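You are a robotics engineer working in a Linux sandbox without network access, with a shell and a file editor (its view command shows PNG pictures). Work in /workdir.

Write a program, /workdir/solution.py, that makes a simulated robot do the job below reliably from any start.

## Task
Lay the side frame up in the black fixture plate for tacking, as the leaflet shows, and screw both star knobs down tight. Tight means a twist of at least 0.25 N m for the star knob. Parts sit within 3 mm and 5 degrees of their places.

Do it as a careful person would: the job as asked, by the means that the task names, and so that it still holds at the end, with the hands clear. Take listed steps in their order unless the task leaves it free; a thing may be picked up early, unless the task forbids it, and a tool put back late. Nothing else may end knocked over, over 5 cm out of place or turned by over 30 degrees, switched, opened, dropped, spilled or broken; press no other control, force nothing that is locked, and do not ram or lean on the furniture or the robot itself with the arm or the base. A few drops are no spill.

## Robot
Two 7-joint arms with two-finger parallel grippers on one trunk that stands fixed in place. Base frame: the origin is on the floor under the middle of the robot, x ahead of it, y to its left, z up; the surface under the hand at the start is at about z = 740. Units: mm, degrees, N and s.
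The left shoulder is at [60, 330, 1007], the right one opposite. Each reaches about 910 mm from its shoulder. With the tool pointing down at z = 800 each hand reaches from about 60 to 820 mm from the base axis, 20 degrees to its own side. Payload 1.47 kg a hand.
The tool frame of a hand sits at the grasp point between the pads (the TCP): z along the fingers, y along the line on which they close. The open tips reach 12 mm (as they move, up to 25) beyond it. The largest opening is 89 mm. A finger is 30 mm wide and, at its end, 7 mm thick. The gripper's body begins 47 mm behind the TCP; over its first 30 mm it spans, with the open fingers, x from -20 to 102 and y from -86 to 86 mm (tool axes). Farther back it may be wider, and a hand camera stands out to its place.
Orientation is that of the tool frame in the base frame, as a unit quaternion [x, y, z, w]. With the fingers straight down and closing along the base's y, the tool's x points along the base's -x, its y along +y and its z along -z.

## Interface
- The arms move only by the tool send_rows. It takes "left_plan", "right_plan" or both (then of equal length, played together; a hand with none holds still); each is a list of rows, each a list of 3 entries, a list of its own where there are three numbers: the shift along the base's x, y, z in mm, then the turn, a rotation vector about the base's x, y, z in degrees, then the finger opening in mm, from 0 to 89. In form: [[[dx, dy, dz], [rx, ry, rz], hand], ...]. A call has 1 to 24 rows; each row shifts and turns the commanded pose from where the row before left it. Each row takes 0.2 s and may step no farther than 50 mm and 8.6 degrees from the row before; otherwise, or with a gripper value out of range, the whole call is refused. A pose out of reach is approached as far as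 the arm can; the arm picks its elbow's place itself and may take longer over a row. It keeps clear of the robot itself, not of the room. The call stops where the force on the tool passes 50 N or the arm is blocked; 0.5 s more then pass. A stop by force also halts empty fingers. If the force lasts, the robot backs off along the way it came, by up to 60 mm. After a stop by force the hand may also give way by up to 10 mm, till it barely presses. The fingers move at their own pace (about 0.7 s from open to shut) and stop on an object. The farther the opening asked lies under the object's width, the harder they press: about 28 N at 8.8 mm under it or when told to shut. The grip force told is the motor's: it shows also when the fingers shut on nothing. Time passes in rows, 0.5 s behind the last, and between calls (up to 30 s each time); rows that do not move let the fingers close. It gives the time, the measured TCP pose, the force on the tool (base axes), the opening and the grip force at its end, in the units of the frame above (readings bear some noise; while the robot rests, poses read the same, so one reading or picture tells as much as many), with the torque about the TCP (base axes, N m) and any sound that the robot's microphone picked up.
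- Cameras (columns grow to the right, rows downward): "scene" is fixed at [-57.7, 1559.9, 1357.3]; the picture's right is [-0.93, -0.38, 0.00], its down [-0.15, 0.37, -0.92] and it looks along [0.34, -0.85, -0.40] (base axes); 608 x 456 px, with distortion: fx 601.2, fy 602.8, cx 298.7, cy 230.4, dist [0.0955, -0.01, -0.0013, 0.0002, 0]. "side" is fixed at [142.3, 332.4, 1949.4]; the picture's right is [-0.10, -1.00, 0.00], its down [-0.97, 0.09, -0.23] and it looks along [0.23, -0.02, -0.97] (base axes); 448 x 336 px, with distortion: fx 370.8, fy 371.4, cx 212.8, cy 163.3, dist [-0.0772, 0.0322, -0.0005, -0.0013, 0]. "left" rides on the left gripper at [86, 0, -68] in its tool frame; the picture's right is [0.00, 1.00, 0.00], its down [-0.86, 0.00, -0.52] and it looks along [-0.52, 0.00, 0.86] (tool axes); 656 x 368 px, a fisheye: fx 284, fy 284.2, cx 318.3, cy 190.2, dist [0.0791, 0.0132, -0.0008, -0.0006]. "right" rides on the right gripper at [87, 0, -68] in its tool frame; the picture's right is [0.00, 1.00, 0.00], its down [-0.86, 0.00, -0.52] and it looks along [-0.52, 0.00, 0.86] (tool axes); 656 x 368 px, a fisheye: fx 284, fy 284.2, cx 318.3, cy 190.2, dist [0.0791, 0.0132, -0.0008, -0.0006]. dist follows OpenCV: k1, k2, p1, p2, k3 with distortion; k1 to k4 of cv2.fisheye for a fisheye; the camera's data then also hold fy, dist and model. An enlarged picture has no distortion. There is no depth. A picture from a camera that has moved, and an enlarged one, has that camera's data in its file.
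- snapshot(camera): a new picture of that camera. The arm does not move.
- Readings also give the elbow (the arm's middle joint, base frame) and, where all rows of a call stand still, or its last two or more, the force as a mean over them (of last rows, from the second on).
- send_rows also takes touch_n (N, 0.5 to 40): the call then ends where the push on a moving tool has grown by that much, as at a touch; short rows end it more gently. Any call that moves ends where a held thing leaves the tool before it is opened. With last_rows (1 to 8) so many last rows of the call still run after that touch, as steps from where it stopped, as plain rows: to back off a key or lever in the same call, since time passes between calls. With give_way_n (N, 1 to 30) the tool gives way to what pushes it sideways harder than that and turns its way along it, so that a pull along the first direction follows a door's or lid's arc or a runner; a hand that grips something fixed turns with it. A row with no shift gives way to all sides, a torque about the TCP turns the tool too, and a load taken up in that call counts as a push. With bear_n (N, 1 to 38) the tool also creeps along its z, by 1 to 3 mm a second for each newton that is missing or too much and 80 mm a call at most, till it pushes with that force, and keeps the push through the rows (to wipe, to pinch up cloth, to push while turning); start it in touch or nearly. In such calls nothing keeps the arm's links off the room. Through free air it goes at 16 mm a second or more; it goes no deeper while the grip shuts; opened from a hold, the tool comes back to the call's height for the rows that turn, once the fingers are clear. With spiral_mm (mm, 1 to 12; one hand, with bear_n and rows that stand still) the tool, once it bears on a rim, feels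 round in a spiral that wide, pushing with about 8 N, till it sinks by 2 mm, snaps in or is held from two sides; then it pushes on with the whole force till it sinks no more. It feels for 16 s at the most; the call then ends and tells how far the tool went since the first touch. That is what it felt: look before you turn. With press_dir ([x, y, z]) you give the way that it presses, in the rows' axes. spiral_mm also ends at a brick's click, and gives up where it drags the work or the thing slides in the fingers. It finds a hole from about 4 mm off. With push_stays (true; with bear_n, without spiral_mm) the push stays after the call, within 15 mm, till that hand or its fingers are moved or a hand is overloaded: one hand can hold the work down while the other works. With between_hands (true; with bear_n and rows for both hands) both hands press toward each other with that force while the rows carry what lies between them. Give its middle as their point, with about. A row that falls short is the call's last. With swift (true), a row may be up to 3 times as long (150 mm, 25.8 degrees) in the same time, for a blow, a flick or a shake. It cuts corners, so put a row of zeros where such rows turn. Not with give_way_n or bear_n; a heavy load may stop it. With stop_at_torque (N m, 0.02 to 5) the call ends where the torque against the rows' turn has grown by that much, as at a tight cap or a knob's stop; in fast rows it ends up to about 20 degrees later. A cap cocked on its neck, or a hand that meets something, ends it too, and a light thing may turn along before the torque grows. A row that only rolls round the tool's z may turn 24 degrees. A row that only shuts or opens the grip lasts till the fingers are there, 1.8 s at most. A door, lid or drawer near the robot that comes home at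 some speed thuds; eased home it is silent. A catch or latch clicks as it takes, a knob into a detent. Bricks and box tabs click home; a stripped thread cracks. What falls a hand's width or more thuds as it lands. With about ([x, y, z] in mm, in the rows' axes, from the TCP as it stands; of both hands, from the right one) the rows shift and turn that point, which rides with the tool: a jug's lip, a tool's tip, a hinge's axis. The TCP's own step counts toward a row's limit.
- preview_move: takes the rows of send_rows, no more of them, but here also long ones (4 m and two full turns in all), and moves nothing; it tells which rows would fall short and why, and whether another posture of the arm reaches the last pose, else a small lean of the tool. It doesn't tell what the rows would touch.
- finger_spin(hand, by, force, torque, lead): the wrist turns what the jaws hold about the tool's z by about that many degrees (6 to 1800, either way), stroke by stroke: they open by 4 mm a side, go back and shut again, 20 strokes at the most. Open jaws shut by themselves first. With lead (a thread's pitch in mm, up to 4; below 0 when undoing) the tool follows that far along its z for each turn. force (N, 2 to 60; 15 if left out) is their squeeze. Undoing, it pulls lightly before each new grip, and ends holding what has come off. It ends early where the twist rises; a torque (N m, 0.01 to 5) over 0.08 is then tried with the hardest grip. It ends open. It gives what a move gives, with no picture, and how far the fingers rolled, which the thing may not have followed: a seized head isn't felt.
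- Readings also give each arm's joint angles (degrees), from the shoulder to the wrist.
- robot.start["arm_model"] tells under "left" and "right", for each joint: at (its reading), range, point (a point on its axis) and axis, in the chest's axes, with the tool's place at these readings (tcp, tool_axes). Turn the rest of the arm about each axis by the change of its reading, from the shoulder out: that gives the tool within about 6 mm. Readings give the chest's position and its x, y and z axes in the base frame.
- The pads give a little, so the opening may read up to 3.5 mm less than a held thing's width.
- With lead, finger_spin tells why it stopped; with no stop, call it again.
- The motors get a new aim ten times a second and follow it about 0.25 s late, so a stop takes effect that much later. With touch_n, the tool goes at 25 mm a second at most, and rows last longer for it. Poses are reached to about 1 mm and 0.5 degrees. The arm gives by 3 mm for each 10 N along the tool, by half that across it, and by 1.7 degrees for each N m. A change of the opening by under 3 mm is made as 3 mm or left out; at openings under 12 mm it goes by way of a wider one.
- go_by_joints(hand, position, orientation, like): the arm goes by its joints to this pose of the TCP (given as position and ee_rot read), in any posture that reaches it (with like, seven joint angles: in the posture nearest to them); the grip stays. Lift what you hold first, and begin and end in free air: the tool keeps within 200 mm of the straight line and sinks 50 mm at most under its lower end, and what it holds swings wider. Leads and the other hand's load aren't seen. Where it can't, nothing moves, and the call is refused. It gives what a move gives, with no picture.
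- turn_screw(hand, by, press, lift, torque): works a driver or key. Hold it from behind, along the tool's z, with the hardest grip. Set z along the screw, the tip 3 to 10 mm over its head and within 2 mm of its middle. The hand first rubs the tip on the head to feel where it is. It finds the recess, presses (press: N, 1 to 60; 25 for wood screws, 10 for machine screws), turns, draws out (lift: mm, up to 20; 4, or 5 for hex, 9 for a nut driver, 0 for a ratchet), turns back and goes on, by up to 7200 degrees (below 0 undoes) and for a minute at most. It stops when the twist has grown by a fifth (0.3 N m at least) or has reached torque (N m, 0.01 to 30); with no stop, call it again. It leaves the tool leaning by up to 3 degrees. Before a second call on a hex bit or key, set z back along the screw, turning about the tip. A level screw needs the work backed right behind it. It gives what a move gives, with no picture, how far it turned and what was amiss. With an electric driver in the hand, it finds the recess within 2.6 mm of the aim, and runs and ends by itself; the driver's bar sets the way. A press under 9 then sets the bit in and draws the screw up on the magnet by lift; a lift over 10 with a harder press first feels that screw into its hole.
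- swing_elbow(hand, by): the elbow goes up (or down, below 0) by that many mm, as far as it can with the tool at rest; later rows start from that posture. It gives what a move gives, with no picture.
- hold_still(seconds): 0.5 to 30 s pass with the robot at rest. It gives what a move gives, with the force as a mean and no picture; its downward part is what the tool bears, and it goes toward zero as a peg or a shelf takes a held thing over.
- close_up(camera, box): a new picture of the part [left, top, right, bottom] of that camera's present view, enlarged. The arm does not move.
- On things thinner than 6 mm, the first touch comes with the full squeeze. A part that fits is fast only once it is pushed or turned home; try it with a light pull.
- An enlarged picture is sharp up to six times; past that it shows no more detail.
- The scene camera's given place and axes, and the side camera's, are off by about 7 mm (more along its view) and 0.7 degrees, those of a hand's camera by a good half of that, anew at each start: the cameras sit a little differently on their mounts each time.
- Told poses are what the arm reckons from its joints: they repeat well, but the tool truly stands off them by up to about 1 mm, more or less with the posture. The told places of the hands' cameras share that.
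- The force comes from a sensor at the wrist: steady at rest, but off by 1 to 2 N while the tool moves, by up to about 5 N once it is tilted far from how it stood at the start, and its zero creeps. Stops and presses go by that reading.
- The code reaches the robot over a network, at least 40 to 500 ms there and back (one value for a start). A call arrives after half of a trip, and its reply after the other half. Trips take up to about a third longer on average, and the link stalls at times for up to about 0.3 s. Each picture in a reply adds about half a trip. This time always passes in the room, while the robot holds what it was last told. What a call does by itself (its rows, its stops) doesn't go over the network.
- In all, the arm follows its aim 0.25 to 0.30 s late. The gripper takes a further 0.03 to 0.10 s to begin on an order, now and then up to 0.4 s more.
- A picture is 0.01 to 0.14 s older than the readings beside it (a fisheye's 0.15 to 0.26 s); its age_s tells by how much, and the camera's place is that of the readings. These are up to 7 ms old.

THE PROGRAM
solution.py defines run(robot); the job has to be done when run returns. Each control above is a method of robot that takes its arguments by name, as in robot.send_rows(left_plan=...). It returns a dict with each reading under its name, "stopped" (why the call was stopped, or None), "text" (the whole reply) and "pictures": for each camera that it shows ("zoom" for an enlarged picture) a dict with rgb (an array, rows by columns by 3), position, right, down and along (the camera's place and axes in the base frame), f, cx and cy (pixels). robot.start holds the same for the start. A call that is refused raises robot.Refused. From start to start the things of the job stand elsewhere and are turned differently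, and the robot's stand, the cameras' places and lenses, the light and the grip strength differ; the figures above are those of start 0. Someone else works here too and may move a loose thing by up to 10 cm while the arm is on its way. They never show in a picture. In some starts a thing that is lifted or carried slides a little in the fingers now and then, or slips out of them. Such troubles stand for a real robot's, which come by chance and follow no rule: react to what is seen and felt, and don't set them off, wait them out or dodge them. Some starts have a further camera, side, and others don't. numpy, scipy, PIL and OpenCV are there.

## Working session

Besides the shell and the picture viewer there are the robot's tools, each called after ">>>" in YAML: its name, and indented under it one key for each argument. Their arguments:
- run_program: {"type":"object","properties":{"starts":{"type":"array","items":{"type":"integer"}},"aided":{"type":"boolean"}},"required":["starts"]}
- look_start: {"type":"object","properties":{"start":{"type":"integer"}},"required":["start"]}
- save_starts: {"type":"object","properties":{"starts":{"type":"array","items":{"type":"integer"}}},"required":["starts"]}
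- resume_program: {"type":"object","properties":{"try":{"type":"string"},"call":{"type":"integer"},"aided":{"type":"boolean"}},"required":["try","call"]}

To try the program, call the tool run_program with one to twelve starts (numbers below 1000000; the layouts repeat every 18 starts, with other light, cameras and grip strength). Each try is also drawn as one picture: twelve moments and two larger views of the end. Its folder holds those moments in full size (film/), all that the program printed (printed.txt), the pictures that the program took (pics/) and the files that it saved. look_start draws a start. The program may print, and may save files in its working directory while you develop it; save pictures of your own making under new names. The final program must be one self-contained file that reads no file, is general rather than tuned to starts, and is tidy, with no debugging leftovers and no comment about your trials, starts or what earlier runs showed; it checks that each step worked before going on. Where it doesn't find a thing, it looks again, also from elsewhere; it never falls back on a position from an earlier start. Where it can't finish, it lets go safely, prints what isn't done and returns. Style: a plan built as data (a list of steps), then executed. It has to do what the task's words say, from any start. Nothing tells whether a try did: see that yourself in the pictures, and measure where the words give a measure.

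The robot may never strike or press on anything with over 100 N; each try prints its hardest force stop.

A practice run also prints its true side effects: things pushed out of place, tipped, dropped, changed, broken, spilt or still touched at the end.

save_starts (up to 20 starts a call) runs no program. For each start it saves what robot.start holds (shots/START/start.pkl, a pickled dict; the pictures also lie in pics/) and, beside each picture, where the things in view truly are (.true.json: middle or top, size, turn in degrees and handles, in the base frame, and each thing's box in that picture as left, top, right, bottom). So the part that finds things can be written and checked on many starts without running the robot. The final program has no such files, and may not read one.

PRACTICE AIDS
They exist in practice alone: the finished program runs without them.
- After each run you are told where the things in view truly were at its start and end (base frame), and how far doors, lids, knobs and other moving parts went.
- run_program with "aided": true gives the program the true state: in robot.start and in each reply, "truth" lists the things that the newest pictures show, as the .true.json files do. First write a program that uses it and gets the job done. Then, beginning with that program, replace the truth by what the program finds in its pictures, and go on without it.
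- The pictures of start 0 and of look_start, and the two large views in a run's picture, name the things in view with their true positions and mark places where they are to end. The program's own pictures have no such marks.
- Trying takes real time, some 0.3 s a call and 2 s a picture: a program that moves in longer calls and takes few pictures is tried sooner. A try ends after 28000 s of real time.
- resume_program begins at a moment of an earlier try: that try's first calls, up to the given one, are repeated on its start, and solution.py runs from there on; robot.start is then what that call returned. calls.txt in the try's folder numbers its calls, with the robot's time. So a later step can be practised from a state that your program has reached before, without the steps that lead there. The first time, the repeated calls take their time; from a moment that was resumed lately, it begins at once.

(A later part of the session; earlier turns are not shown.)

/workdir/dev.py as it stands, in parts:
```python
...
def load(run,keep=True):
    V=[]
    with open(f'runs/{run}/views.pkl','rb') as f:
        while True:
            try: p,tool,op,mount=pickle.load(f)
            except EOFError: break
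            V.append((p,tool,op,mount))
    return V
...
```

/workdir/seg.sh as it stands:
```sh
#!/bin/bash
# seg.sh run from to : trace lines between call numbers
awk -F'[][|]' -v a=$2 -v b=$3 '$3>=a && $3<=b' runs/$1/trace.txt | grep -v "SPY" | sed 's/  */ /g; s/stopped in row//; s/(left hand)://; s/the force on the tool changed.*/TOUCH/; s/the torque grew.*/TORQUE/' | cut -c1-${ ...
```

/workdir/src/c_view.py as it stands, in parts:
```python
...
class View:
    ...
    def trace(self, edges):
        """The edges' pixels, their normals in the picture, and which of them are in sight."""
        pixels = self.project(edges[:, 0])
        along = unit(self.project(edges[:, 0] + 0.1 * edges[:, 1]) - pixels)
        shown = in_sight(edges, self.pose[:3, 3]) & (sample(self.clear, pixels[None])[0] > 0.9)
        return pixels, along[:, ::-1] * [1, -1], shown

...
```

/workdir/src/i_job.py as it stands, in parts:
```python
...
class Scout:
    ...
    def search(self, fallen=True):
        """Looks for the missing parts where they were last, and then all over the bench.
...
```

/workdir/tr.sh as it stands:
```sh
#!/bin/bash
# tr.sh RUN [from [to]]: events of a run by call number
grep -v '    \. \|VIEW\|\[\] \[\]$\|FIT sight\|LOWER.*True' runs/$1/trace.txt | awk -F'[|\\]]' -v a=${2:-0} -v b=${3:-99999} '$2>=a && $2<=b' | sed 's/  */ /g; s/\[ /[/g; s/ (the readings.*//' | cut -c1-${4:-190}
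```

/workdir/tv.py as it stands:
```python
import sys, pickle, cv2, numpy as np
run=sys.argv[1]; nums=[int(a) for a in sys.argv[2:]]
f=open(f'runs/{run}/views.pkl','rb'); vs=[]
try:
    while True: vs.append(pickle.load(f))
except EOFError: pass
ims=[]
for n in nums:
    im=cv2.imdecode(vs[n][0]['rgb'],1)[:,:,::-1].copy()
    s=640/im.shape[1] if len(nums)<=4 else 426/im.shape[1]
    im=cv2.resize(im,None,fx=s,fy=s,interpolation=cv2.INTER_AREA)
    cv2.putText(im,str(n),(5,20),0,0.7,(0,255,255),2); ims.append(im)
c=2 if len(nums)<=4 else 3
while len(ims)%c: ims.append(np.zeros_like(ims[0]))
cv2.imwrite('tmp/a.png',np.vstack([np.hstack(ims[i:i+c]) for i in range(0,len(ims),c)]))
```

```bash
cd /workdir; ./tr.sh 029_start113 30 175; ./seg.sh 029_start113 45 56 170;  ./seg.sh 029_start113 89 125 170; grep -n "VIEW" runs/029_start113/trace.txt | awk -F'[][|]' '$3>=40 && $3<=125' | cut -c1-120
```

```text
[89|44] FIND pin rack [(629.0, -178.0, -90.0)] [0.81]
[89|44] FIND rail [(469.0, 508.0, -2.0), (491.0, 600.0, -2.0)] [0.9, 0.85, 0.31, 0.26, 0.26, 0.25]
[89|44] FIND cross tube [(400.0, -97.0, -4.0), (427.0, -384.0, 62.0), (741.0, -332.0, 3.0)] [0.96, 0.82, 0.64, 0.45, 0.33, 0.31]
[89|44] FIND gusset [(641.0, 402.0, 137.0), (520.0, 374.0, 116.0), (405.0, 374.0, -125.0), (351.0, 119.0, 34.0)] [0.8, 0.8, 0.79, 0.7, 0.12, 0.1]
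[89|44] FIND clamp bar [(323.0, -245.0, 87.0), (571.0, -220.0, 90.0)] [0.91, 0.9, 0.28, 0.26, 0.25, 0.21]
[89|44] FIND collar [(311.0, 301.0, -0.0), (544.0, -60.0, -0.0)] [1.0, 0.98, 0.16]
[89|44] FIND star knob [(355.0, 237.0, -6.0), (403.0, -17.0, 7.0)] [0.88, 0.82, 0.1, 0.08]
[89|44] FIND pin [(382.0, 55.0, -0.0), (504.0, -146.0, -0.0), (688.0, 105.0, -0.0), (402.0, -256.0, -0.0)] [0.97, 0.89, 0.88, 0.85, 0.22, 0.15]
[89|44] SURVEY [array([555.1, 150.1, 740. , 0.1, 0. ]), array([553.5, 149.8, 740. , 0. , 0. ])] [array([1.77, 1.58, -1.49, 0.04, -0.52, 0.41]), array([-0.23, -2.1 , 2.88, -0.4 , 0.41, 0.17])
[89|44] STEP pin (80, 140)
[131|49] FIT refit PIN view 16 d [1.6 0.55 0. 0. 0. 0. ] sup [0.81 1. ]
[131|49] MOVE pin left direct 0.0 pick [403.7 -255.5 802.8 120. 0. ] 21 put [634.7 290.3 809.8 -179.9 0. ] 21
[134|51] FIT refit PIN view 17 d [0.34 -0.74 0. 0. 0. 0. ] sup [0.67 1. ]
[160|63] CAUGHT False
[160|63] LOWER pin False off [0.45 -0.26 21. 0.34 0.11 0.2 ]
[179|68] CAUGHT False
[179|68] LOWER pin False off [2.6 8.67 19.61 0.57 0.46 0.54]
[191|77] CAUGHT False
[191|77] LOWER pin False off [-0.82 0.67 20.8 -0. 0. 0.2 ]
[215|82] CAUGHT False
[215|82] LOWER pin False off [-5.61 1.36 19.11 -0.23 0.92 -1.75]
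[224|88] CAUGHT False
[224|88] LOWER pin False off [-1.04 0.07 19.3 0. 0.11 -0.03]
[264|104] TROUBLE the pin is not in its place
[279|112] FIND pin [] [0.22, 0.21, 0.19, 0.1, 0.06, 0.04]
[279|112] SPOT pin [21, 22, 23] [634.73 290.27 780. ]
[296|122] FIND pin [] [0.45, 0.19, 0.15, 0.13, 0.08, 0.08]
[296|122] ANY pin [24, 25, 26, 27] spot [634.73 290.27 780. ] sure 0.58 mid [652.82 290.45 772.02] z [0.99 -0.01 -0.17] truth locating pin [653.0, 290.0, 772.0] 98
[296|122] ANY pin [24, 25, 26, 27] spot [634.73 290.27 780. ] sure 0.58 mid [652.54 290.32 771.93] z [0.99 -0.02 -0.16] truth locating pin [653.0, 290.0, 772.0] 98
[296|122] MOVE pin left ASIDE 77.7 pick [633. 290.3 793.5 179.1 1.3] 33 put [400. 295.9 770.7 -90. 3. ] 33
[360|146] FIND pin [] [0.26, 0.16, 0.15, 0.06, 0.06, 0.06]
[360|146] SPOT pin [28, 29, 30] [400. 291. 755.]
[376|156] FIND pin [] [0.37, 0.35, 0.32, 0.16, 0.14, 0.14]
[376|156] ANY pin [31, 32, 33, 34] spot [400. 291. 755.] sure 0.35 mid [399.72 317.8 751.46] z [0.02 -0.99 -0.16] truth locating pin [400.0, 315.0, 759.0] 69
[376|156] ANY pin [31, 32, 33, 34] spot [400. 291. 755.] sure 0.35 mid [399.58 318.16 751.24] z [0.02 -0.99 -0.13] truth locating pin [400.0, 315.0, 759.0] 69
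[376|156] MOVE pin left ASIDE 56.6 pick [401.5 295. 771.2 -88.2 49.2] 21 put [423.2 425. 801.4 180. 50. ] 21
[416|161] TROUBLE the fingers did not shut on the pin
[436|174] FIND pin [] [0.28, 0.24, 0.2, 0.19, 0.14, 0.1]
[436|174] SPOT pin [35, 36, 37] [401.6 290.8 755. ]
[122|45] . r [ 299.3 -639.6 1070.1 -129.9 0.1] J [ 12 -30 -50 116 -23 85 -81] F [-0.3, -0.3, -0.3] M [0.04, -0.03, -0.01] gap 88.8 
[128|46] . l [ 395.8 -217.7 869.3 99.9 30.8] J [ 26 29 32 113 -4 14 -25] F [0.6, 0.5, 0.1] M [-0.05, 0.07, -0.06] gap 88.8 
[130|47] . l [ 396. -217.5 869. 100. 31.1] J [ 56 25 2 111 35 18 -54] F [0.6, 0.5, 0.5] M [-0.03, 0.06, -0.05] gap 88.8 
[131|48] . l [ 395.9 -217.4 869. 100.1 30.9] J [ 56 25 2 111 35 18 -53] F [0.8, 0.4, 0.3] M [-0.03, 0.08, -0.07] gap 88.8 
[131|49] VIEW 16
[131|49] FIT refit PIN view 16 d [1.6 0.55 0. 0. 0. 0. ] sup [0.81 1. ]
[131|49] MOVE pin left direct 0.0 pick [ 403.7 -255.5 802.8 120. 0. ] 21 put [ 634.7 290.3 809.8 -179.9 0. ] 21
[134|50] . l [ 403.6 -255.9 864.4 119.8 0.1] J [ 69 50 -16 61 13 70 -6] F [0.1, 0.2, 0.0] M [-0.03, 0.01, 0.0] gap 88.8 
[134|51] VIEW 17
[134|51] FIT refit PIN view 17 d [ 0.34 -0.74 0. 0. 0. 0. ] sup [0.67 1. ]
[136|52] . l [ 403.6 -256. 864.6 119.7 0.1] J [ 69 50 -16 61 13 70 -7] F [0.0, 0.2, 0.0] M [-0.02, 0.0, 0.0] gap 88.8 
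[137|53] . l [ 403.6 -256. 864.6 119.7 0.1] J [ 69 50 -16 61 13 70 -7] F [0.1, 0.2, 0.1] M [-0.04, 0.0, 0.0] gap 20.5 
[141|54] . l [ 403.6 -256.3 801.8 120.3 0.1] J [ 68 54 -15 65 14 63 -6] F [0.0, 0.4, 0.3] M [-0.05, -0.01, 0.01] gap 20.5 
[142|55] . l [ 403.5 -256.1 802.1 120.3 0.4] J [ 69 53 -15 66 14 62 -6] F [-0.1, 0.5, 0.4] M [-0.03, 0.02, -0.01] gap 9.5 
[144|56] . l [ 404.1 -256.2 835.4 120.3 0.1] J [ 68 51 -15 64 13 66 -6] F [-0.2, -0.1, -0.6] M [0.01, -0.01, -0.01] gap 9.5 
[242|89] . l [ 634.7 290.7 816.3 -178.4 0. ] J [ 30 34 -30 101 22 51 -8] F [0.1, -1.6, 6.1] M [-0.12, 0.19, 0.04] gap 9.5 
[244|90] . l [ 635.9 291.2 814.8 -178.4 0.1] J [ 30 34 -30 101 22 50 -8] F [0.0, 0.5, 0.2] M [-0.03, 0.04, -0.01] gap 9.5  5  TOUCH
[246|91] . l [ 637.4 290.5 814.3 -178.4 0.4] J [ 29 35 -30 100 22 52 -8] F [0.1, 0.4, -0.6] M [-0.05, 0.0, -0.01] gap 9.5  5  TOUCH
[246|91] LOWER pin True off [-2.65 -0.11 5.2 0.11 -0.34 1.46]
[246|92] . l [ 635.8 290.6 814.2 -178.4 0.3] J [ 30 34 -30 101 21 50 -8] F [0.1, 0.4, 0.1] M [-0.05, 0.01, -0.01] gap 20.8 
[248|93] . l [ 635.9 291.4 871.5 -178.4 0.3] J [ 30 29 -32 98 18 57 -6] F [0.1, 0.4, -0.1] M [-0.06, 0.01, 0.0] gap 20.8 
[251|94] . l [ 614.9 289.5 871.7 -178.3 19.8] J [ 39 15 -34 125 14 23 -3] F [0.3, 0.4, 0.2] M [-0.04, 0.05, -0.01] gap 20.8 
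[252|95] . l [ 615. 289.5 871.8 -178.3 19.8] J [ 39 15 -34 125 14 23 -3] F [0.3, 0.3, 0.2] M [-0.03, 0.07, 0.0] gap 88.8 
[252|96] VIEW 18
[252|96] FIT sight PIN view 18 d [-1.36 -0.01 0. 0. 0. 0. ] sup [0.25 1. ]
[256|97] . l [634.4 296.1 874.2 -88.4 5. ] J [ 46 36 -50 97 25 60 80] F [0.0, 0.4, 0.1] M [-0.06, 0.0, 0.0] gap 88.8 
[258|98] . l [634.3 296.2 874.3 -88.4 5.1] J [ 5 26 0 98 -6 57 100] F [-0.3, 0.1, 0.1] M [-0.03, -0.06, -0.01] gap 88.8 
[259|99] . l [634.3 296. 874.1 -88.5 4.9] J [ 5 26 0 98 -6 57 100] F [0.1, 0.4, 0.0] M [-0.05, 0.02, 0.0] gap 88.8 
[259|100] VIEW 19
[259|100] FIT sight PIN view 19 d [-5.42 -2.97 0. 0. 0. 0. ] sup [0.17 1. ]
[262|101] . l [ 641.2 290.7 874.2 -178.4 4.7] J [-10 24 15 103 -9 49 12] F [0.2, 0.4, 0.0] M [-0.06, 0.02, -0.01] gap 88.8 
[263|102] . l [ 641.3 290.3 874.2 -178.3 4.7] J [ 4 24 0 103 -1 49 6] F [0.2, 0.6, -0.1] M [-0.1, 0.04, -0.02] gap 88.8 
[264|103] . l [ 641.2 291. 874.5 -178.3 4.7] J [ 4 23 0 103 -1 49 6] F [0.2, 0.4, -0.1] M [-0.05, 0.04, -0.01] gap 88.8 
[264|104] VIEW 20
[264|104] FIT sight PIN view 20 d [7.75 1.99 0. 0. 0. 0. ] sup [0.33 1. ]
[264|104] TROUBLE the pin is not in its place
[268|105] . l [ 631.3 302. 1010.2 -74.2 20.1] J [ 25 28 -20 75 -9 86 113] F [0.0, 0.5, -0.3] M [-0.06, 0.02, 0.0] gap 88.8 
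[270|106] . l [ 631.3 301.8 1010.4 -74.3 20.1] J [ 11 26 -1 75 -18 88 118] F [-0.3, 0.8, -0.2] M [-0.08, -0.03, -0.02] gap 88.8 
[271|107] . l [ 631.3 301.8 1010.2 -74.3 20.1] J [ 11 26 -1 75 -17 88 118] F [-0.3, 0.5, -0.4] M [-0.04, -0.02, -0.01] gap 88.8 
[271|108] VIEW 21
[275|109] . l [ 596.2 293. 1007.1 176.1 31.2] J [ 5 -7 -1 131 0 25 0] F [0.2, 0.6, 0.0] M [-0.07, 0.02, -0.05] gap 88.8 
[275|110] VIEW 22
[279|111] . l [ 628.7 279.1 1010.1 66. 19.8] J [ -2 26 0 75 18 88 -118] F [0.4, 0.8, 0.4] M [-0.1, 0.03, -0.01] gap 88.8 
[279|112] VIEW 23
[279|112] FIND pin [] [0.22, 0.21, 0.19, 0.1, 0.06, 0.04]
[279|112] SPOT pin [21, 22, 23] [634.73 290.27 780. ]
[282|113] . l [614.1 257.6 918.8 55.9 0.3] J [ 8 19 -1 100 0 60 -117] F [0.1, 0.6, 0.1] M [-0.08, 0.01, -0.01] gap 88.8 
[282|114] VIEW 24
[286|115] . l [595.9 293.3 919.2 176.2 31.2] J [ 12 2 -8 137 2 10 -1] F [0.4, 0.3, -0.2] M [-0.04, 0.03, -0.03] gap 88.8 
[286|116] VIEW 25
[289|117] . l [673.4 287. 918.1 176. 0.3] J [ 9 31 -7 83 4 66 -2] F [0.1, 0.7, 0.1] M [-0.12, 0.02, 0.0] gap 88.8 
[289|118] VIEW 26
[293|119] . l [617.4 324.7 918.8 -63.8 0.3] J [ 26 22 -29 100 12 62 109] F [0.1, 0.7, 0.1] M [-0.11, 0.0, -0.01] gap 88.8 
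[295|120] . l [616.9 324.9 918.9 -63.8 0.5] J [ 1 19 -1 100 0 61 116] F [0.1, 0.4, 0.0] M [-0.07, 0.0, -0.01] gap 88.8 
[296|121] . l [617. 324.6 919. -63.8 0.5] J [ 2 19 -1 100 1 61 116] F [-0.1, 0.6, 0.1] M [-0.08, -0.01, -0.01] gap 88.8 
[296|122] VIEW 27
[296|122] FIND pin [] [0.45, 0.19, 0.15, 0.13, 0.08, 0.08]
[296|122] ANY pin [24, 25, 26, 27] spot [634.73 290.27 780. ] sure 0.58 mid [652.82 290.45 772.02] z [ 0.99 -0.01 -0.17] truth locating pin [653.0, 290.0, 772.0] 98
[296|122] ANY pin [24, 25, 26, 27] spot [634.73 290.27 780. ] sure 0.58 mid [652.54 290.32 771.93] z [ 0.99 -0.02 -0.16] truth locating pin [653.0, 290.0, 772.0] 98
[296|122] MOVE pin left ASIDE 77.7 pick [633. 290.3 793.5 179.1 1.3] 33 put [400. 295.9 770.7 -90. 3. ] 33
[320|123] . l [633.8 290. 848.2 179. 1.2] J [ -9 28 15 100 -10 53 10] F [0.0, 0.6, 0.0] M [-0.09, 0.0, -0.01] gap 88.8 
[321|124] . l [632.1 289.8 849.2 179.1 1.2] J [ -9 28 15 101 -10 53 10] F [0.1, 0.6, 0.0] M [-0.09, 0.02, 0.0] gap 88.8 
[322|125] . l [632.1 289.8 849.1 179.1 1.2] J [ -9 28 15 101 -10 53 10] F [0.0, 0.7, 0.0] M [-0.11, 0.01, 0.0] gap 33.2 
40:[84|40] VIEW 14
44:[89|44] VIEW 15
59:[131|49] VIEW 16
63:[134|51] VIEW 17
120:[252|96] VIEW 18
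125:[259|100] VIEW 19
130:[264|104] VIEW 20
136:[271|108] VIEW 21
138:[275|110] VIEW 22
140:[279|112] VIEW 23
144:[282|114] VIEW 24
146:[286|116] VIEW 25
148:[289|118] VIEW 26
152:[296|122] VIEW 27
```

```bash
cd /workdir; cat > t40.py <<'E'
import sys,re,glob,collections
stats=collections.defaultdict(list)
for r in sorted(glob.glob('runs/0[12]*')):
    try: L=open(r+'/trace.txt').read().splitlines()
    except: continue
    seq=[];name=None
    for l in L:
        m=re.search(r'\|(\d+)\] LOWER (.*?) (True|False) off \[(.*)\]',l)
        if m:
            name=m.group(2); v=[float(x) for x in m.group(4).split()]
            seq.append((m.group(3)[0],v[2],int(m.group(1)),round(v[0],1),round(v[1],1)))
        elif ('STEP' in l or 'MOVE' in l) and seq:
            stats[name].append((r[5:],seq)); seq=[]
    if seq: stats[name].append((r[5:],seq))
for n,v in stats.items():
    first=sum(s[0][0]=='T' for _,s in v)
    print(n,len(v),'first ok',first)
    if n in sys.argv[1:]:
        for r,s in v:
            if s[0][0]!='T': print('   ',r,s[0][2],' '.join(f'{a}{h:.0f}({x},{y})' for a,h,_,x,y in s))
E
python3 t40.py pin collar "clamp bar" gusset
```

```text
Traceback (most recent call last):
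  File "/workdir/t40.py", line 10, in <module>
    name=m.group(2); v=[float(x) for x in m.group(4).split()]
                        ~~~~~^^^
ValueError: could not convert string to float: '-0.11]'
```

```bash
cd /workdir; sed -i 's/off \\\[(\.\*)\\\]/off \\[([^\\]]*)\\]/' t40.py; python3 t40.py pin collar "clamp bar" gusset | cut -c1-200
```

```text
pin 242 first ok 232
    017_start2 96 F15(-0.7,0.6) T-3(0.2,-0.6)
    018_start9 149 F18(-0.9,-0.8) T-1(0.7,1.5)
    019_start12 138 F15(0.3,0.7) T-1(-0.9,1.0)
    019_start15 722 F13(-0.6,0.4) T-3(-0.1,0.2)
    020_start52 113 F15(-1.1,0.7) T-1(-0.7,1.1)
    028_start102 142 F11(-1.9,0.5) T-5(-3.2,-1.9)
    028_start103 147 F18(-0.6,0.0) T0(1.7,1.9)
    028_start111 144 F29(-0.6,-0.1) F14(-3.6,0.1) F15(-1.0,-0.1) F12(-6.4,-1.1) F24(-2.6,0.4) F21(-3.6,-0.8) F20(-0.1,-1.1) T-2(-2.0,2.9)
    029_start113 63 F21(0.5,-0.3) F20(2.6,8.7) F21(-0.8,0.7) F19(-5.6,1.4) F19(-1.0,0.1) T5(-2.6,-0.1)
    029_start114 119 F52(-0.6,0.5) F46(6.7,3.1) F52(1.2,0.7) T-5(34.6,0.2)
rail 108 first ok 104
cross tube 159 first ok 139
gusset 204 first ok 202
    012_start18 311 F3(0.1,1.2) F3(-0.8,1.7) F3(-2.4,2.1) F3(2.0,-0.8) F3(0.4,-0.9) F3(-0.4,-0.2) F3(0.6,0.0) F3(0.2,0.1) F2(0.9,0.4) F3(0.5,-0.3) F3(1.0,-0.2) F2(1.3,-0.4) F2(0.3,-1.1) F3(-0.4,-0.4) 
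    023_start46 575 F25(-0.0,0.2) F24(-0.6,1.7) F25(0.6,0.0) F24(0.6,-1.0) F24(0.7,0.3) T1(0.4,-0.6)
clamp bar 99 first ok 90
    017_start1 391 F34(-0.1,0.0) T-1(-0.1,0.2)
    017_start4 357 F33(0.3,0.1) T-2(1.5,1.5)
    018_start3 432 F35(-0.9,-0.1) T-1(1.1,1.7)
    022_start43 441 F34(-0.6,-0.3) T-1(0.7,0.1)
    028_start102 434 F34(0.3,0.2) T-1(1.4,0.6)
    028_start102 462 F30(-2.4,-0.3) T-5(-1.7,0.8)
    029_start111 413 F28(0.1,0.1) T3(-1.4,-0.1)
    029_start112 421 F40(-1.0,0.5) T2(-0.3,0.0)
    029_start113 555 F36(-0.6,0.9) T0(-2.2,-0.2)
collar 92 first ok 82
    017_start1 413 F19(-0.1,0.6) T-4(-0.0,0.8)
    017_start7 419 F20(0.4,0.3) T-1(0.1,0.7)
    020_start36 429 F21(0.1,-0.4) T-1(0.2,-1.5)
    020_start36 477 F20(1.0,-0.6) T-1(1.0,-0.3)
    020_start38 483 F21(-0.9,0.3) T-0(-0.7,0.6)
    022_start62 582 F26(-0.9,0.5) T4(-3.0,-0.3)
    028_start105 424 F20(0.2,-0.1) T-1(0.3,0.2)
    028_start109 521 F20(-1.3,0.5) T-0(-1.2,0.9)
    029_start112 508 F20(0.3,-0.1) T-1(-0.2,0.6)
    029_start114 561 F20(-0.4,0.2) T-1(0.0,0.8)
star knob 93 first ok 86
fallen pin 1 first ok 1
```

```bash
cd /workdir; ls runs/029_start113 runs/029_start113/film; sed -n 60,70p runs/029_start113/calls.txt | cut -c1-330; cat src/z_debug.py
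```

```text
runs/029_start113:
bench.pkl
calls.txt
fallen.pkl
film
film.png
fits.pkl
pics
printed.txt
solution.py
trace.txt
views.pkl

runs/029_start113/film:
00_0s.png
01_39s.png
02_80s.png
03_137s.png
04_221s.png
05_340s.png
06_550s.png
07_765s.png
08_1050s.png
09_1236s.png
10_1443s.png
11_1657s.png
60 158.5 s send_rows
61 160.2 s send_rows
62 172.9 s send_rows
63 174.3 s send_rows
64 175.3 s send_rows
65 177.0 s send_rows
66 178.7 s send_rows
67 179.9 s send_rows
68 181.2 s send_rows
69 182.2 s send_rows
70 183.1 s send_rows


# ---- development hooks (not part of the final program)
import pickle as _pk, traceback as _tb, os as _os
np.set_printoptions(precision=2, suppress=True, linewidth=200)
_log = open("trace.txt", "w", buffering=1)
_views = open("views.pkl", "wb")
_state = {"t": 0, "n": 0, "calls": 0}
def dbg(*a): print(f"[{_state['t']:.0f}|{_state['calls']}]", *a, file=_log)
def _p(p): return np.round(np.r_[p[:3, 3], heading(p), lean(p)], 1)
_note = Hand.note
def _n(h, r):
    _state["t"] = r.get("t", 0); _state["calls"] += 1; _state["text"] = r.get("text", "")
    try: return _note(h, r)
    finally: dbg("    .", h.side[0], _p(h.pose), "J", np.round(h.joints).astype(int), "F", r[h.side + "_wrist_force"], "M", r[h.side + "_moment"], "gap", h.gap, (r.get("stopped") or "")[:90], *([f"SOUND {r[k]}" for k in r if "sound" in k and r[k]]))
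Hand.note = _n
_drive = Hand.drive
def _d(h, poses):
    try: _drive(h, poses)
    except Trouble as e:
        dbg("DRIVE", e, "goal", _p(poses[-1]), "n", len(poses), h.chain.solve(poses[-1])); raise
Hand.drive = _d
_send = Hand.send
def _s(h, poses, **o):
    r = _send(h, poses, **o)
    if not r and "bear_n" not in o and distance(h.pose, poses[-1]) >= 5: dbg("SHORT", _p(poses[-1]), len(poses), repr(_state["text"][-200:]))
    return r
Hand.send = _s
_vi = View.__init__
def _v(v, picture, tool, opening, mount):
    _vi(v, picture, tool, opening, mount); _state["calls"] += 1
    p = dict(picture); p["rgb"] = None; p["call"] = _state["calls"] - 2
    p["rgb"] = cv2.imencode(".png", picture["rgb"])[1]
    v.number = _state["n"]; _state["n"] += 1
    _pk.dump((p, tool, opening, mount), _views); _views.flush(); dbg("VIEW", v.number)
View.__init__ = _v
def _wrap(cls, name, before=None, after=None):
    f = getattr(cls, name)
    def g(*a, **k):
        x = before(*a, **k) if before else None
        r = f(*a, **k)
        if after: after(x, r, *a, **k)
        return r
    setattr(cls, name, staticmethod(g) if isinstance(cls.__dict__[name], staticmethod) else g)
def _six(m): return np.r_[m[:3, 3], turn_of(m)]
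_fits = open("fits.pkl", "wb")
_fit = fit
def fit(views, edges, pose, spread, about=None):
    r = _fit(views, edges, pose, spread, about)
    who = _tb.extract_stack(limit=3)[-2].name
    if who == "confirm": who = _tb.extract_stack(limit=4)[-3].name
    if who in ("refit", "measure_slide", "sight"):
        a = pose if about is None else about
        name = [k for k, v in globals().items() if isinstance(v, Shape) and v.edges is edges][0]
        dbg("FIT", who, name, "view", views[0].number, "d", _six(inverse(a) @ r @ inverse(pose) @ a), "sup", np.array(support(views, edges, r)))
        _pk.dump((who, name, views[0].number, pose, r, spread, about), _fits); _fits.flush()
    return r
_wrap(Job, "carry_out", lambda j, s: dbg("STEP", s))
_ti = Trouble.__init__
def _t(e, m, *a): Exception.__init__(e, m); dbg("TROUBLE", m)
Trouble.__init__ = _t
def _m(j, r): dbg("MOVE", r.thing.shape.name, r.hand.side, "direct" if r.step else "ASIDE", round(r.cost, 1), "pick", _p(r.thing.pose @ r.reach), r.opening, "put", _p(r.seat @ r.grip), r.release)
_wrap(Job, "pick", _m)
_wrap(Job, "drag", lambda j, r: dbg("DRAG", r.thing.shape.name, r.hand.side, _p(r.thing.pose), "to", _p(r.seat), "tool", _p(r.thing.pose @ r.reach)))
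_wrap(Hand, "lower", None, lambda x, r, h, seat: dbg("LOWER", h.part.shape.name, r, "off", _six(inverse(seat) @ h.pose @ h.held)))
_wrap(Hand, "screw_down", lambda *a: _state["calls"], lambda x, r, h, f, t: dbg("SCREW", _state["calls"] - x, h.pose[2, 3] - f))
def _state_dump(j):
    dbg("SURVEY", [_p(p) for p in j.plates.values()], [h.mount for h in j.hands], {s.name: n for s, n in j.missing().items()})
    _pk.dump(dict(fixed=[(t.shape.name, t.pose) for t in j.bench.fixed], loose=[(t.shape.name, t.pose) for t in j.bench.loose], outline=j.bench.outline,
                  plates=list(j.plates.values()), mounts=[h.mount for h in j.hands], start={k: v for k, v in j.left.robot.start.items() if k != "pictures"}), open("bench.pkl", "wb"))
_wrap(Scout, "survey", None, lambda x, r, j: _state_dump(j))
_scores = []
_examine = examine
def examine(*a):
    r = _examine(*a); _scores.append(round(float(r[0]), 2)); return r
_wrap(Bench, "find", lambda *a: _scores.clear(), lambda x, r, b, v, s, *a: dbg("FIND", s.name, [tuple(np.round(_p(t.pose)[[0, 1, 3]]).tolist()) for t in r], sorted(_scores)[::-1][:6]))
_wrap(Bench, "strike_off", lambda b, v: list(b.loose), lambda x, r, b, v: [dbg("STRUCK", t.shape.name, _p(t.pose)) for t in x if t not in b.loose])
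def _truth(r):
    tr = r.get("truth")
    if isinstance(tr, dict): tr = tr.get("things", tr)
    return tr
_look = Hand.look
class _Spy:
    def __init__(s, r): s.__dict__["r"] = r
    def __getattr__(s, n):
        f = getattr(s.r, n)
        if n != "close_up": return f
        def g(**k):
            r = f(**k); _state["truth"] = _truth(r); return r
        return g
_fallen = open("fallen.pkl", "wb")
_any = fit_any_pose
def _ff(b, views, shape, spot): _state["things"] = [(t.shape.name, t.pose) for t in b.fixed + b.loose]; _state["outline"] = b.outline
_wrap(Bench, "find_fallen", _ff)
def fit_any_pose(views, masks, shape, relief, centre):
    pose, s = _any(views, masks, shape, relief, centre)
    mid = apply(pose, shape.middle); tr = _state.get("truth") or []
    t = min(tr, key=lambda t: np.linalg.norm(np.array(t["centre"]) - mid), default={})
    dbg("ANY", shape.name, [v.number for v in views], "spot", centre, "sure", round(s, 2), "mid", mid, "z", pose[:3, 2], "truth", t.get("name"), t.get("centre"), t.get("tilt"))
    _pk.dump((shape.name, [v.number for v in views], centre, _state["things"], _state["outline"], pose, s, tr), _fallen); _fallen.flush()
    return pose, s
DROP = 0
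DROP2 = 0
_lower = Hand.lower
def _lw(h, seat):
    key = ("seat", _state.get("step"))
    if key not in _dropped:
        _dropped.add(key)
        if _rng.random() < DROP2:
            name = h.part.shape.name; h.send([raised(h.pose, _rng.uniform(0, 12)) @ frame(*_rng.normal(size=2) * 0.7)]); h.release(h.part.width + 8)
            dbg("INJECTED at seat", name, _p(h.pose))
            raise Lost(f"the {name} was dropped over its seat for a test", h.pose)
    return _lower(h, seat)
Hand.lower = _lw
TUBE_OFF = 0
KNOB_OFF = 0
def _off(j, h, seat):
    key = ("off", _state.get("step"))
    if h.part is KNOBS and KNOB_OFF and key not in _dropped:
        _dropped.add(key); h.held = h.held @ frame(yaw=_rng.uniform(0, 360)) @ frame(KNOB_OFF); h.held[:3, :3] = DOWN[:3, :3]; dbg("OFFSET knob", h.held[:3, 3])
    if h.part is TUBES and TUBE_OFF:
        d = TUBE_OFF * _rng.choice([-1, 1]); h.held = h.held @ frame(-d); dbg("OFFSET", d * seat[0, 0])
_wrap(Job, "put", _off)
_wrap(Hand, "is_fast", lambda h: h.pose[2, 3], lambda x, r, h: dbg("FAST", r, round(h.pose[2, 3] - x, 1)))
_wrap(Hand, "bearing_side", None, lambda x, r, h: dbg("BEARS", r))
_wrap(Bench, "strange_spot", None, lambda x, r, b, v, s, c, but: dbg("SPOT", s.name, [w.number for w in v], r))
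_rng = np.random.default_rng()
_dropped = set()
_drive2 = Hand.drive
def _dd(h, poses):
    key = _state.get("step")
    if h.part and len(poses) > 6 and key not in _dropped and _tb.extract_stack(limit=2)[0].name == "travel":
        _dropped.add(key)
        if _rng.random() < DROP:
            legs = zip([h.pose] + poses, poses); poses = [p for a, b in legs for p in h.line(a, b)]
            n = int(_rng.integers(1, len(poses))); name = h.part.shape.name
            if n > 8: _drive2(h, poses[:n - 8]); poses = poses[n - 8:]; n = 8
            seq = poses[:n + 2]; w = h.part.width
            rows = [[(b[:3, 3] - a[:3, 3]).tolist(), turn_of(b @ inverse(a)).tolist(), float(h.opening if k < n - 2 else w + 8)] for k, (a, b) in enumerate(zip([h.pose] + seq, seq))]
            h.part = None; h.opening = w + 8
            h.note(h.robot.send_rows(**{h.side + "_plan": rows}))
            dbg("INJECTED", name, _p(h.pose))
            raise Lost(f"the {name} was dropped for a test", h.pose)
    _drive2(h, poses)
Hand.drive = _dd
_wrap(Job, "carry_out", lambda j, s: _state.update(step=s))
_run = run
def run(robot):
    try: _run(_Spy(robot))
    except Exception:
        dbg(_tb.format_exc()); print("CRASH", _tb.format_exc()[-400:])
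_wrap(Hand, "weigh", None, lambda x, r, h, tare: dbg("WEIGH", round((h.moment - tare) @ h.pose[:3, 1], 2)))
_wrap(Hand, "is_caught", None, lambda x, r, h: dbg("CAUGHT", r))
```

```bash
cd /workdir; python3 tv.py 029_start113 16 17 18 20; ls shots | head -30 | tr '\n' ' '; python3 - <<'E'
import json,glob
for f in sorted(glob.glob('/workdir/shots/5/pics/*.true.json'))[:1]:
    d=json.load(open(f)); 
    for t in (d if isinstance(d,list) else d.get('things',d)): print(str(t)[:160])
E
```

```text
0 1 10 11 12 13 14 15 16 17 2 3 4 5 53 54 56 6 63 64 65 66 67 68 69 7 70 71 72 73 {'name': 'locating pin', 'centre': [687.0, 105.0, 782.0], 'size': [22.0, 22.0, 84.0], 'yaw': 22.0, 'tilt': 0, 'foot_top_z': [740.0, 824.0], 'box': [348, 251, 36
{'name': 'corner gusset', 'centre': [389.0, 351.0, 751.0], 'size': [80.0, 80.0, 22.0], 'yaw': 10.0, 'tilt': 0, 'foot_top_z': [740.0, 762.0], 'box': [512, 21, 58
{'name': 'locating pin', 'centre': [383.0, 56.0, 782.0], 'size': [22.0, 22.0, 84.0], 'yaw': -106.0, 'tilt': 0, 'foot_top_z': [740.0, 824.0], 'box': [315, 27, 33
{'name': 'corner gusset', 'centre': [508.0, 400.0, 751.0], 'size': [80.0, 80.0, 22.0], 'yaw': -109.0, 'tilt': 0, 'foot_top_z': [740.0, 762.0], 'box': [525, 115,
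{'name': 'locating pin', 'centre': [403.0, -255.0, 782.0], 'size': [22.0, 22.0, 84.0], 'yaw': -71.0, 'tilt': 0, 'foot_top_z': [740.0, 824.0], 'box': [38, 67, 92
{'name': 'corner gusset', 'centre': [620.0, 421.0, 751.0], 'size': [80.0, 80.0, 22.0], 'yaw': -88.0, 'tilt': 0, 'foot_top_z': [740.0, 762.0], 'box': [511, 192, 
{'name': 'locating pin', 'centre': [506.0, -146.0, 782.0], 'size': [22.0, 22.0, 84.0], 'yaw': 171.0, 'tilt': 0, 'foot_top_z': [740.0, 824.0], 'box': [138, 140, 
{'name': 'corner gusset', 'centre': [374.0, 136.0, 751.0], 'size': [80.0, 80.0, 22.0], 'yaw': 169.0, 'tilt': 0, 'foot_top_z': [740.0, 762.0], 'box': [352, -14, 
{'name': 'short cross tube', 'centre': [428.0, -383.0, 760.0], 'size': [119.0, 40.0, 40.0], 'yaw': -119.0, 'tilt': 0, 'foot_top_z': [740.0, 780.0], 'box': [-20,
{'name': 'short cross tube', 'centre': [399.0, -97.0, 760.0], 'size': [119.0, 40.0, 40.0], 'yaw': -4.0, 'tilt': 0, 'foot_top_z': [740.0, 780.0], 'box': [143, -5
{'name': 'short cross tube', 'centre': [742.0, -332.0, 760.0], 'size': [119.0, 40.0, 40.0], 'yaw': -177.0, 'tilt': 0, 'foot_top_z': [740.0, 780.0], 'box': [88, 
{'name': 'drilled rail', 'centre': [469.0, 508.0, 760.0], 'size': [320.0, 40.0, 40.0], 'yaw': -2.0, 'tilt': 0, 'foot_top_z': [740.0, 780.0], 'box': [536, -10, 6
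{'name': 'clamp bar', 'centre': [325.0, -245.0, 747.0], 'size': [190.0, 22.0, 14.0], 'yaw': -93.0, 'tilt': 0, 'foot_top_z': [740.0, 754.0], 'box': [16, -19, 153
{'name': 'thrust collar', 'centre': [311.0, 301.0, 746.0], 'size': [25.0, 25.0, 12.0], 'yaw': 113.0, 'tilt': 0, 'foot_top_z': [740.0, 752.0], 'box': [519, -18, 
{'name': 'drilled rail', 'centre': [492.0, 600.0, 760.0], 'size': [320.0, 40.0, 40.0], 'yaw': 178.0, 'tilt': 0, 'foot_top_z': [740.0, 780.0], 'box': [572, 26, 6
{'name': 'clamp bar', 'centre': [572.0, -219.0, 747.0], 'size': [190.0, 22.0, 14.0], 'yaw': -90.0, 'tilt': 0, 'foot_top_z': [740.0, 754.0], 'box': [85, 178, 198
```

View /workdir/tmp/a.png

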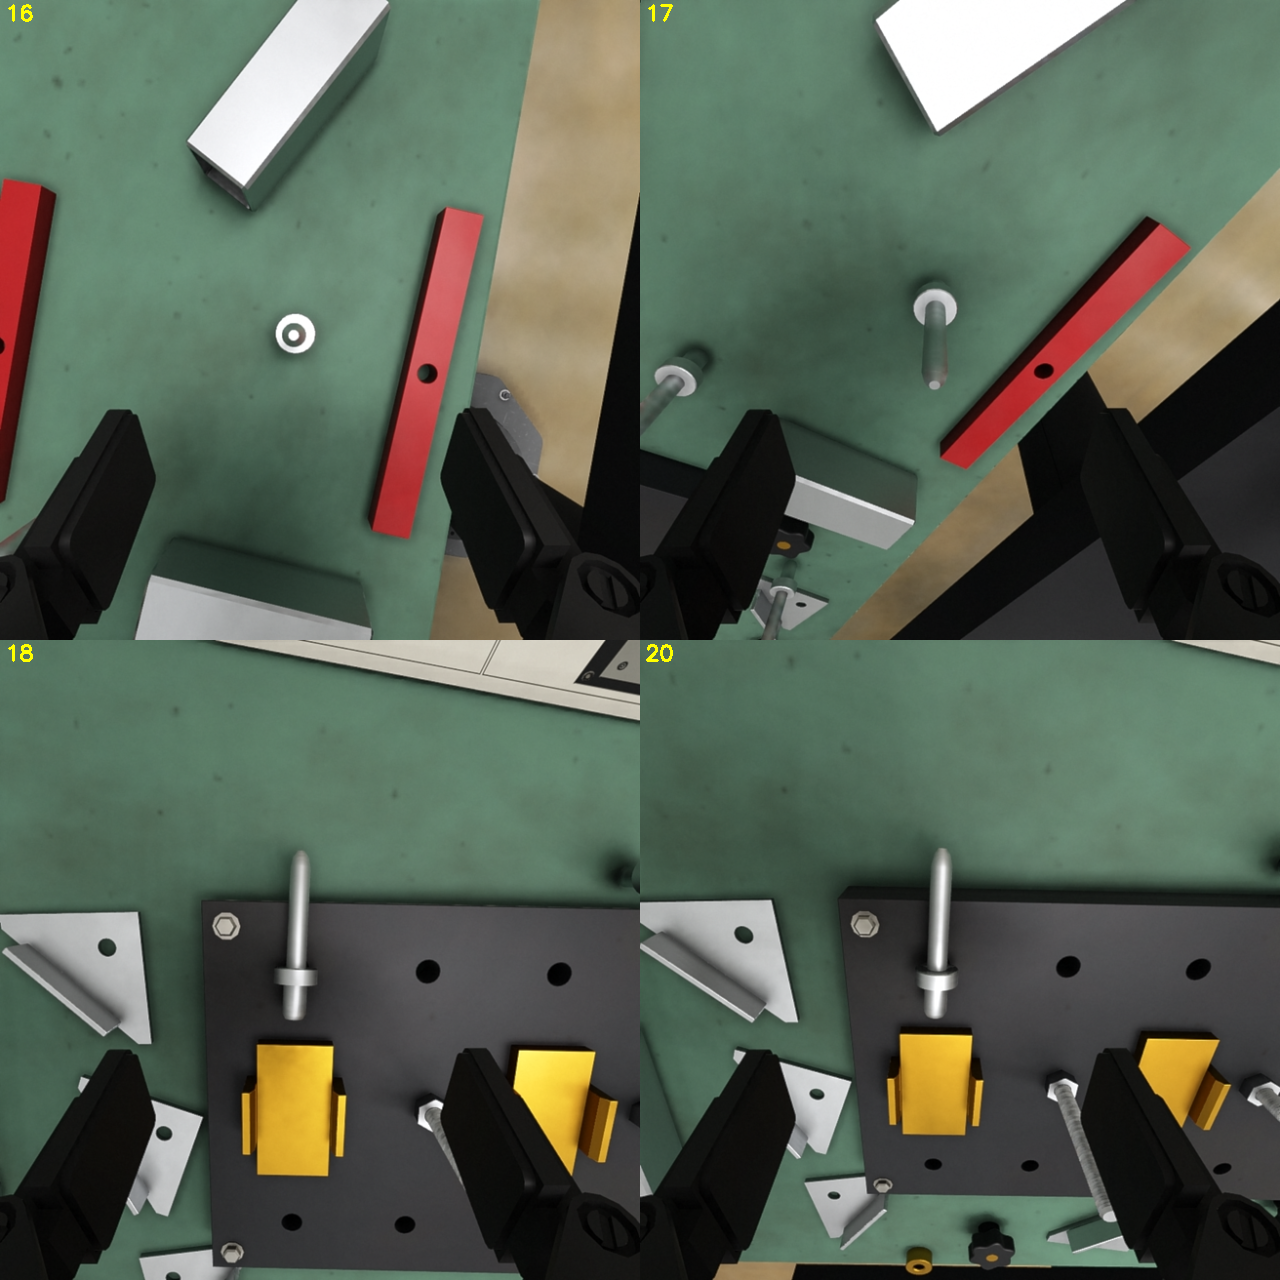

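```bash
cd /workdir; grep -n "STEP star\|TROUBLE the star" runs/029_start112/trace.txt runs/029_start116/trace.txt runs/028_start103/trace.txt | cut -c1-120; python3 t40.py "star knob" | grep -A12 "star knob" | cut -c1-160; grep -c "FAST False" runs/0[12]*/trace.txt | grep -v ":0"; grep -h CAUGHT runs/*/trace.txt | awk '{print $3}' | sort | uniq -c
```

```text
runs/029_start112/trace.txt:691:[1191|534] STEP star knob (0, 62)
runs/029_start112/trace.txt:772:[1340|608] STEP star knob (0, -62)
runs/029_start112/trace.txt:798:[1385|628] TROUBLE the star knob has not caught its thread
runs/029_start112/trace.txt:816:[1416|642] TROUBLE the star knob is not in its place
runs/029_start116/trace.txt:594:[963|464] STEP star knob (0, 62)
runs/029_start116/trace.txt:623:[1002|487] TROUBLE the star knob has not caught its thread
runs/029_start116/trace.txt:639:[1027|499] TROUBLE the star knob is not in its place
runs/029_start116/trace.txt:643:[1032|501] TROUBLE the star knob is no longer where it was
runs/029_start116/trace.txt:678:[1088|529] TROUBLE the star knob has not caught its thread
runs/029_start116/trace.txt:697:[1117|544] TROUBLE the star knob is not in its place
runs/029_start116/trace.txt:767:[1240|607] STEP star knob (0, -62)
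runs/028_start103/trace.txt:593:[1106|468] STEP star knob (0, 62)
runs/028_start103/trace.txt:618:[1148|487] TROUBLE the star knob has not caught its thread
runs/028_start103/trace.txt:637:[1182|502] TROUBLE the star knob is not in its place
runs/028_start103/trace.txt:711:[1331|569] STEP star knob (0, -62)
star knob 93 first ok 86
    025_start45 1066 F12(0.3,0.3) F12(-0.0,0.1) F11(0.2,0.4) F10(-0.9,0.4)
    029_start111 558 F1(0.6,0.1)
    029_start115 604 F14(-0.2,0.7)
    029_start116 485 F0(0.3,-0.2)
    029_start116 527 F1(2.2,-0.2)
    029_start116 558 F0(0.8,-0.0)
    029_start116 641 F0(0.1,0.8)
fallen pin 1 first ok 1
runs/025_start45/trace.txt:1
runs/025_start48/trace.txt:1
runs/028_start103/trace.txt:1
runs/029_start112/trace.txt:1
runs/029_start116/trace.txt:2
      8 False
```

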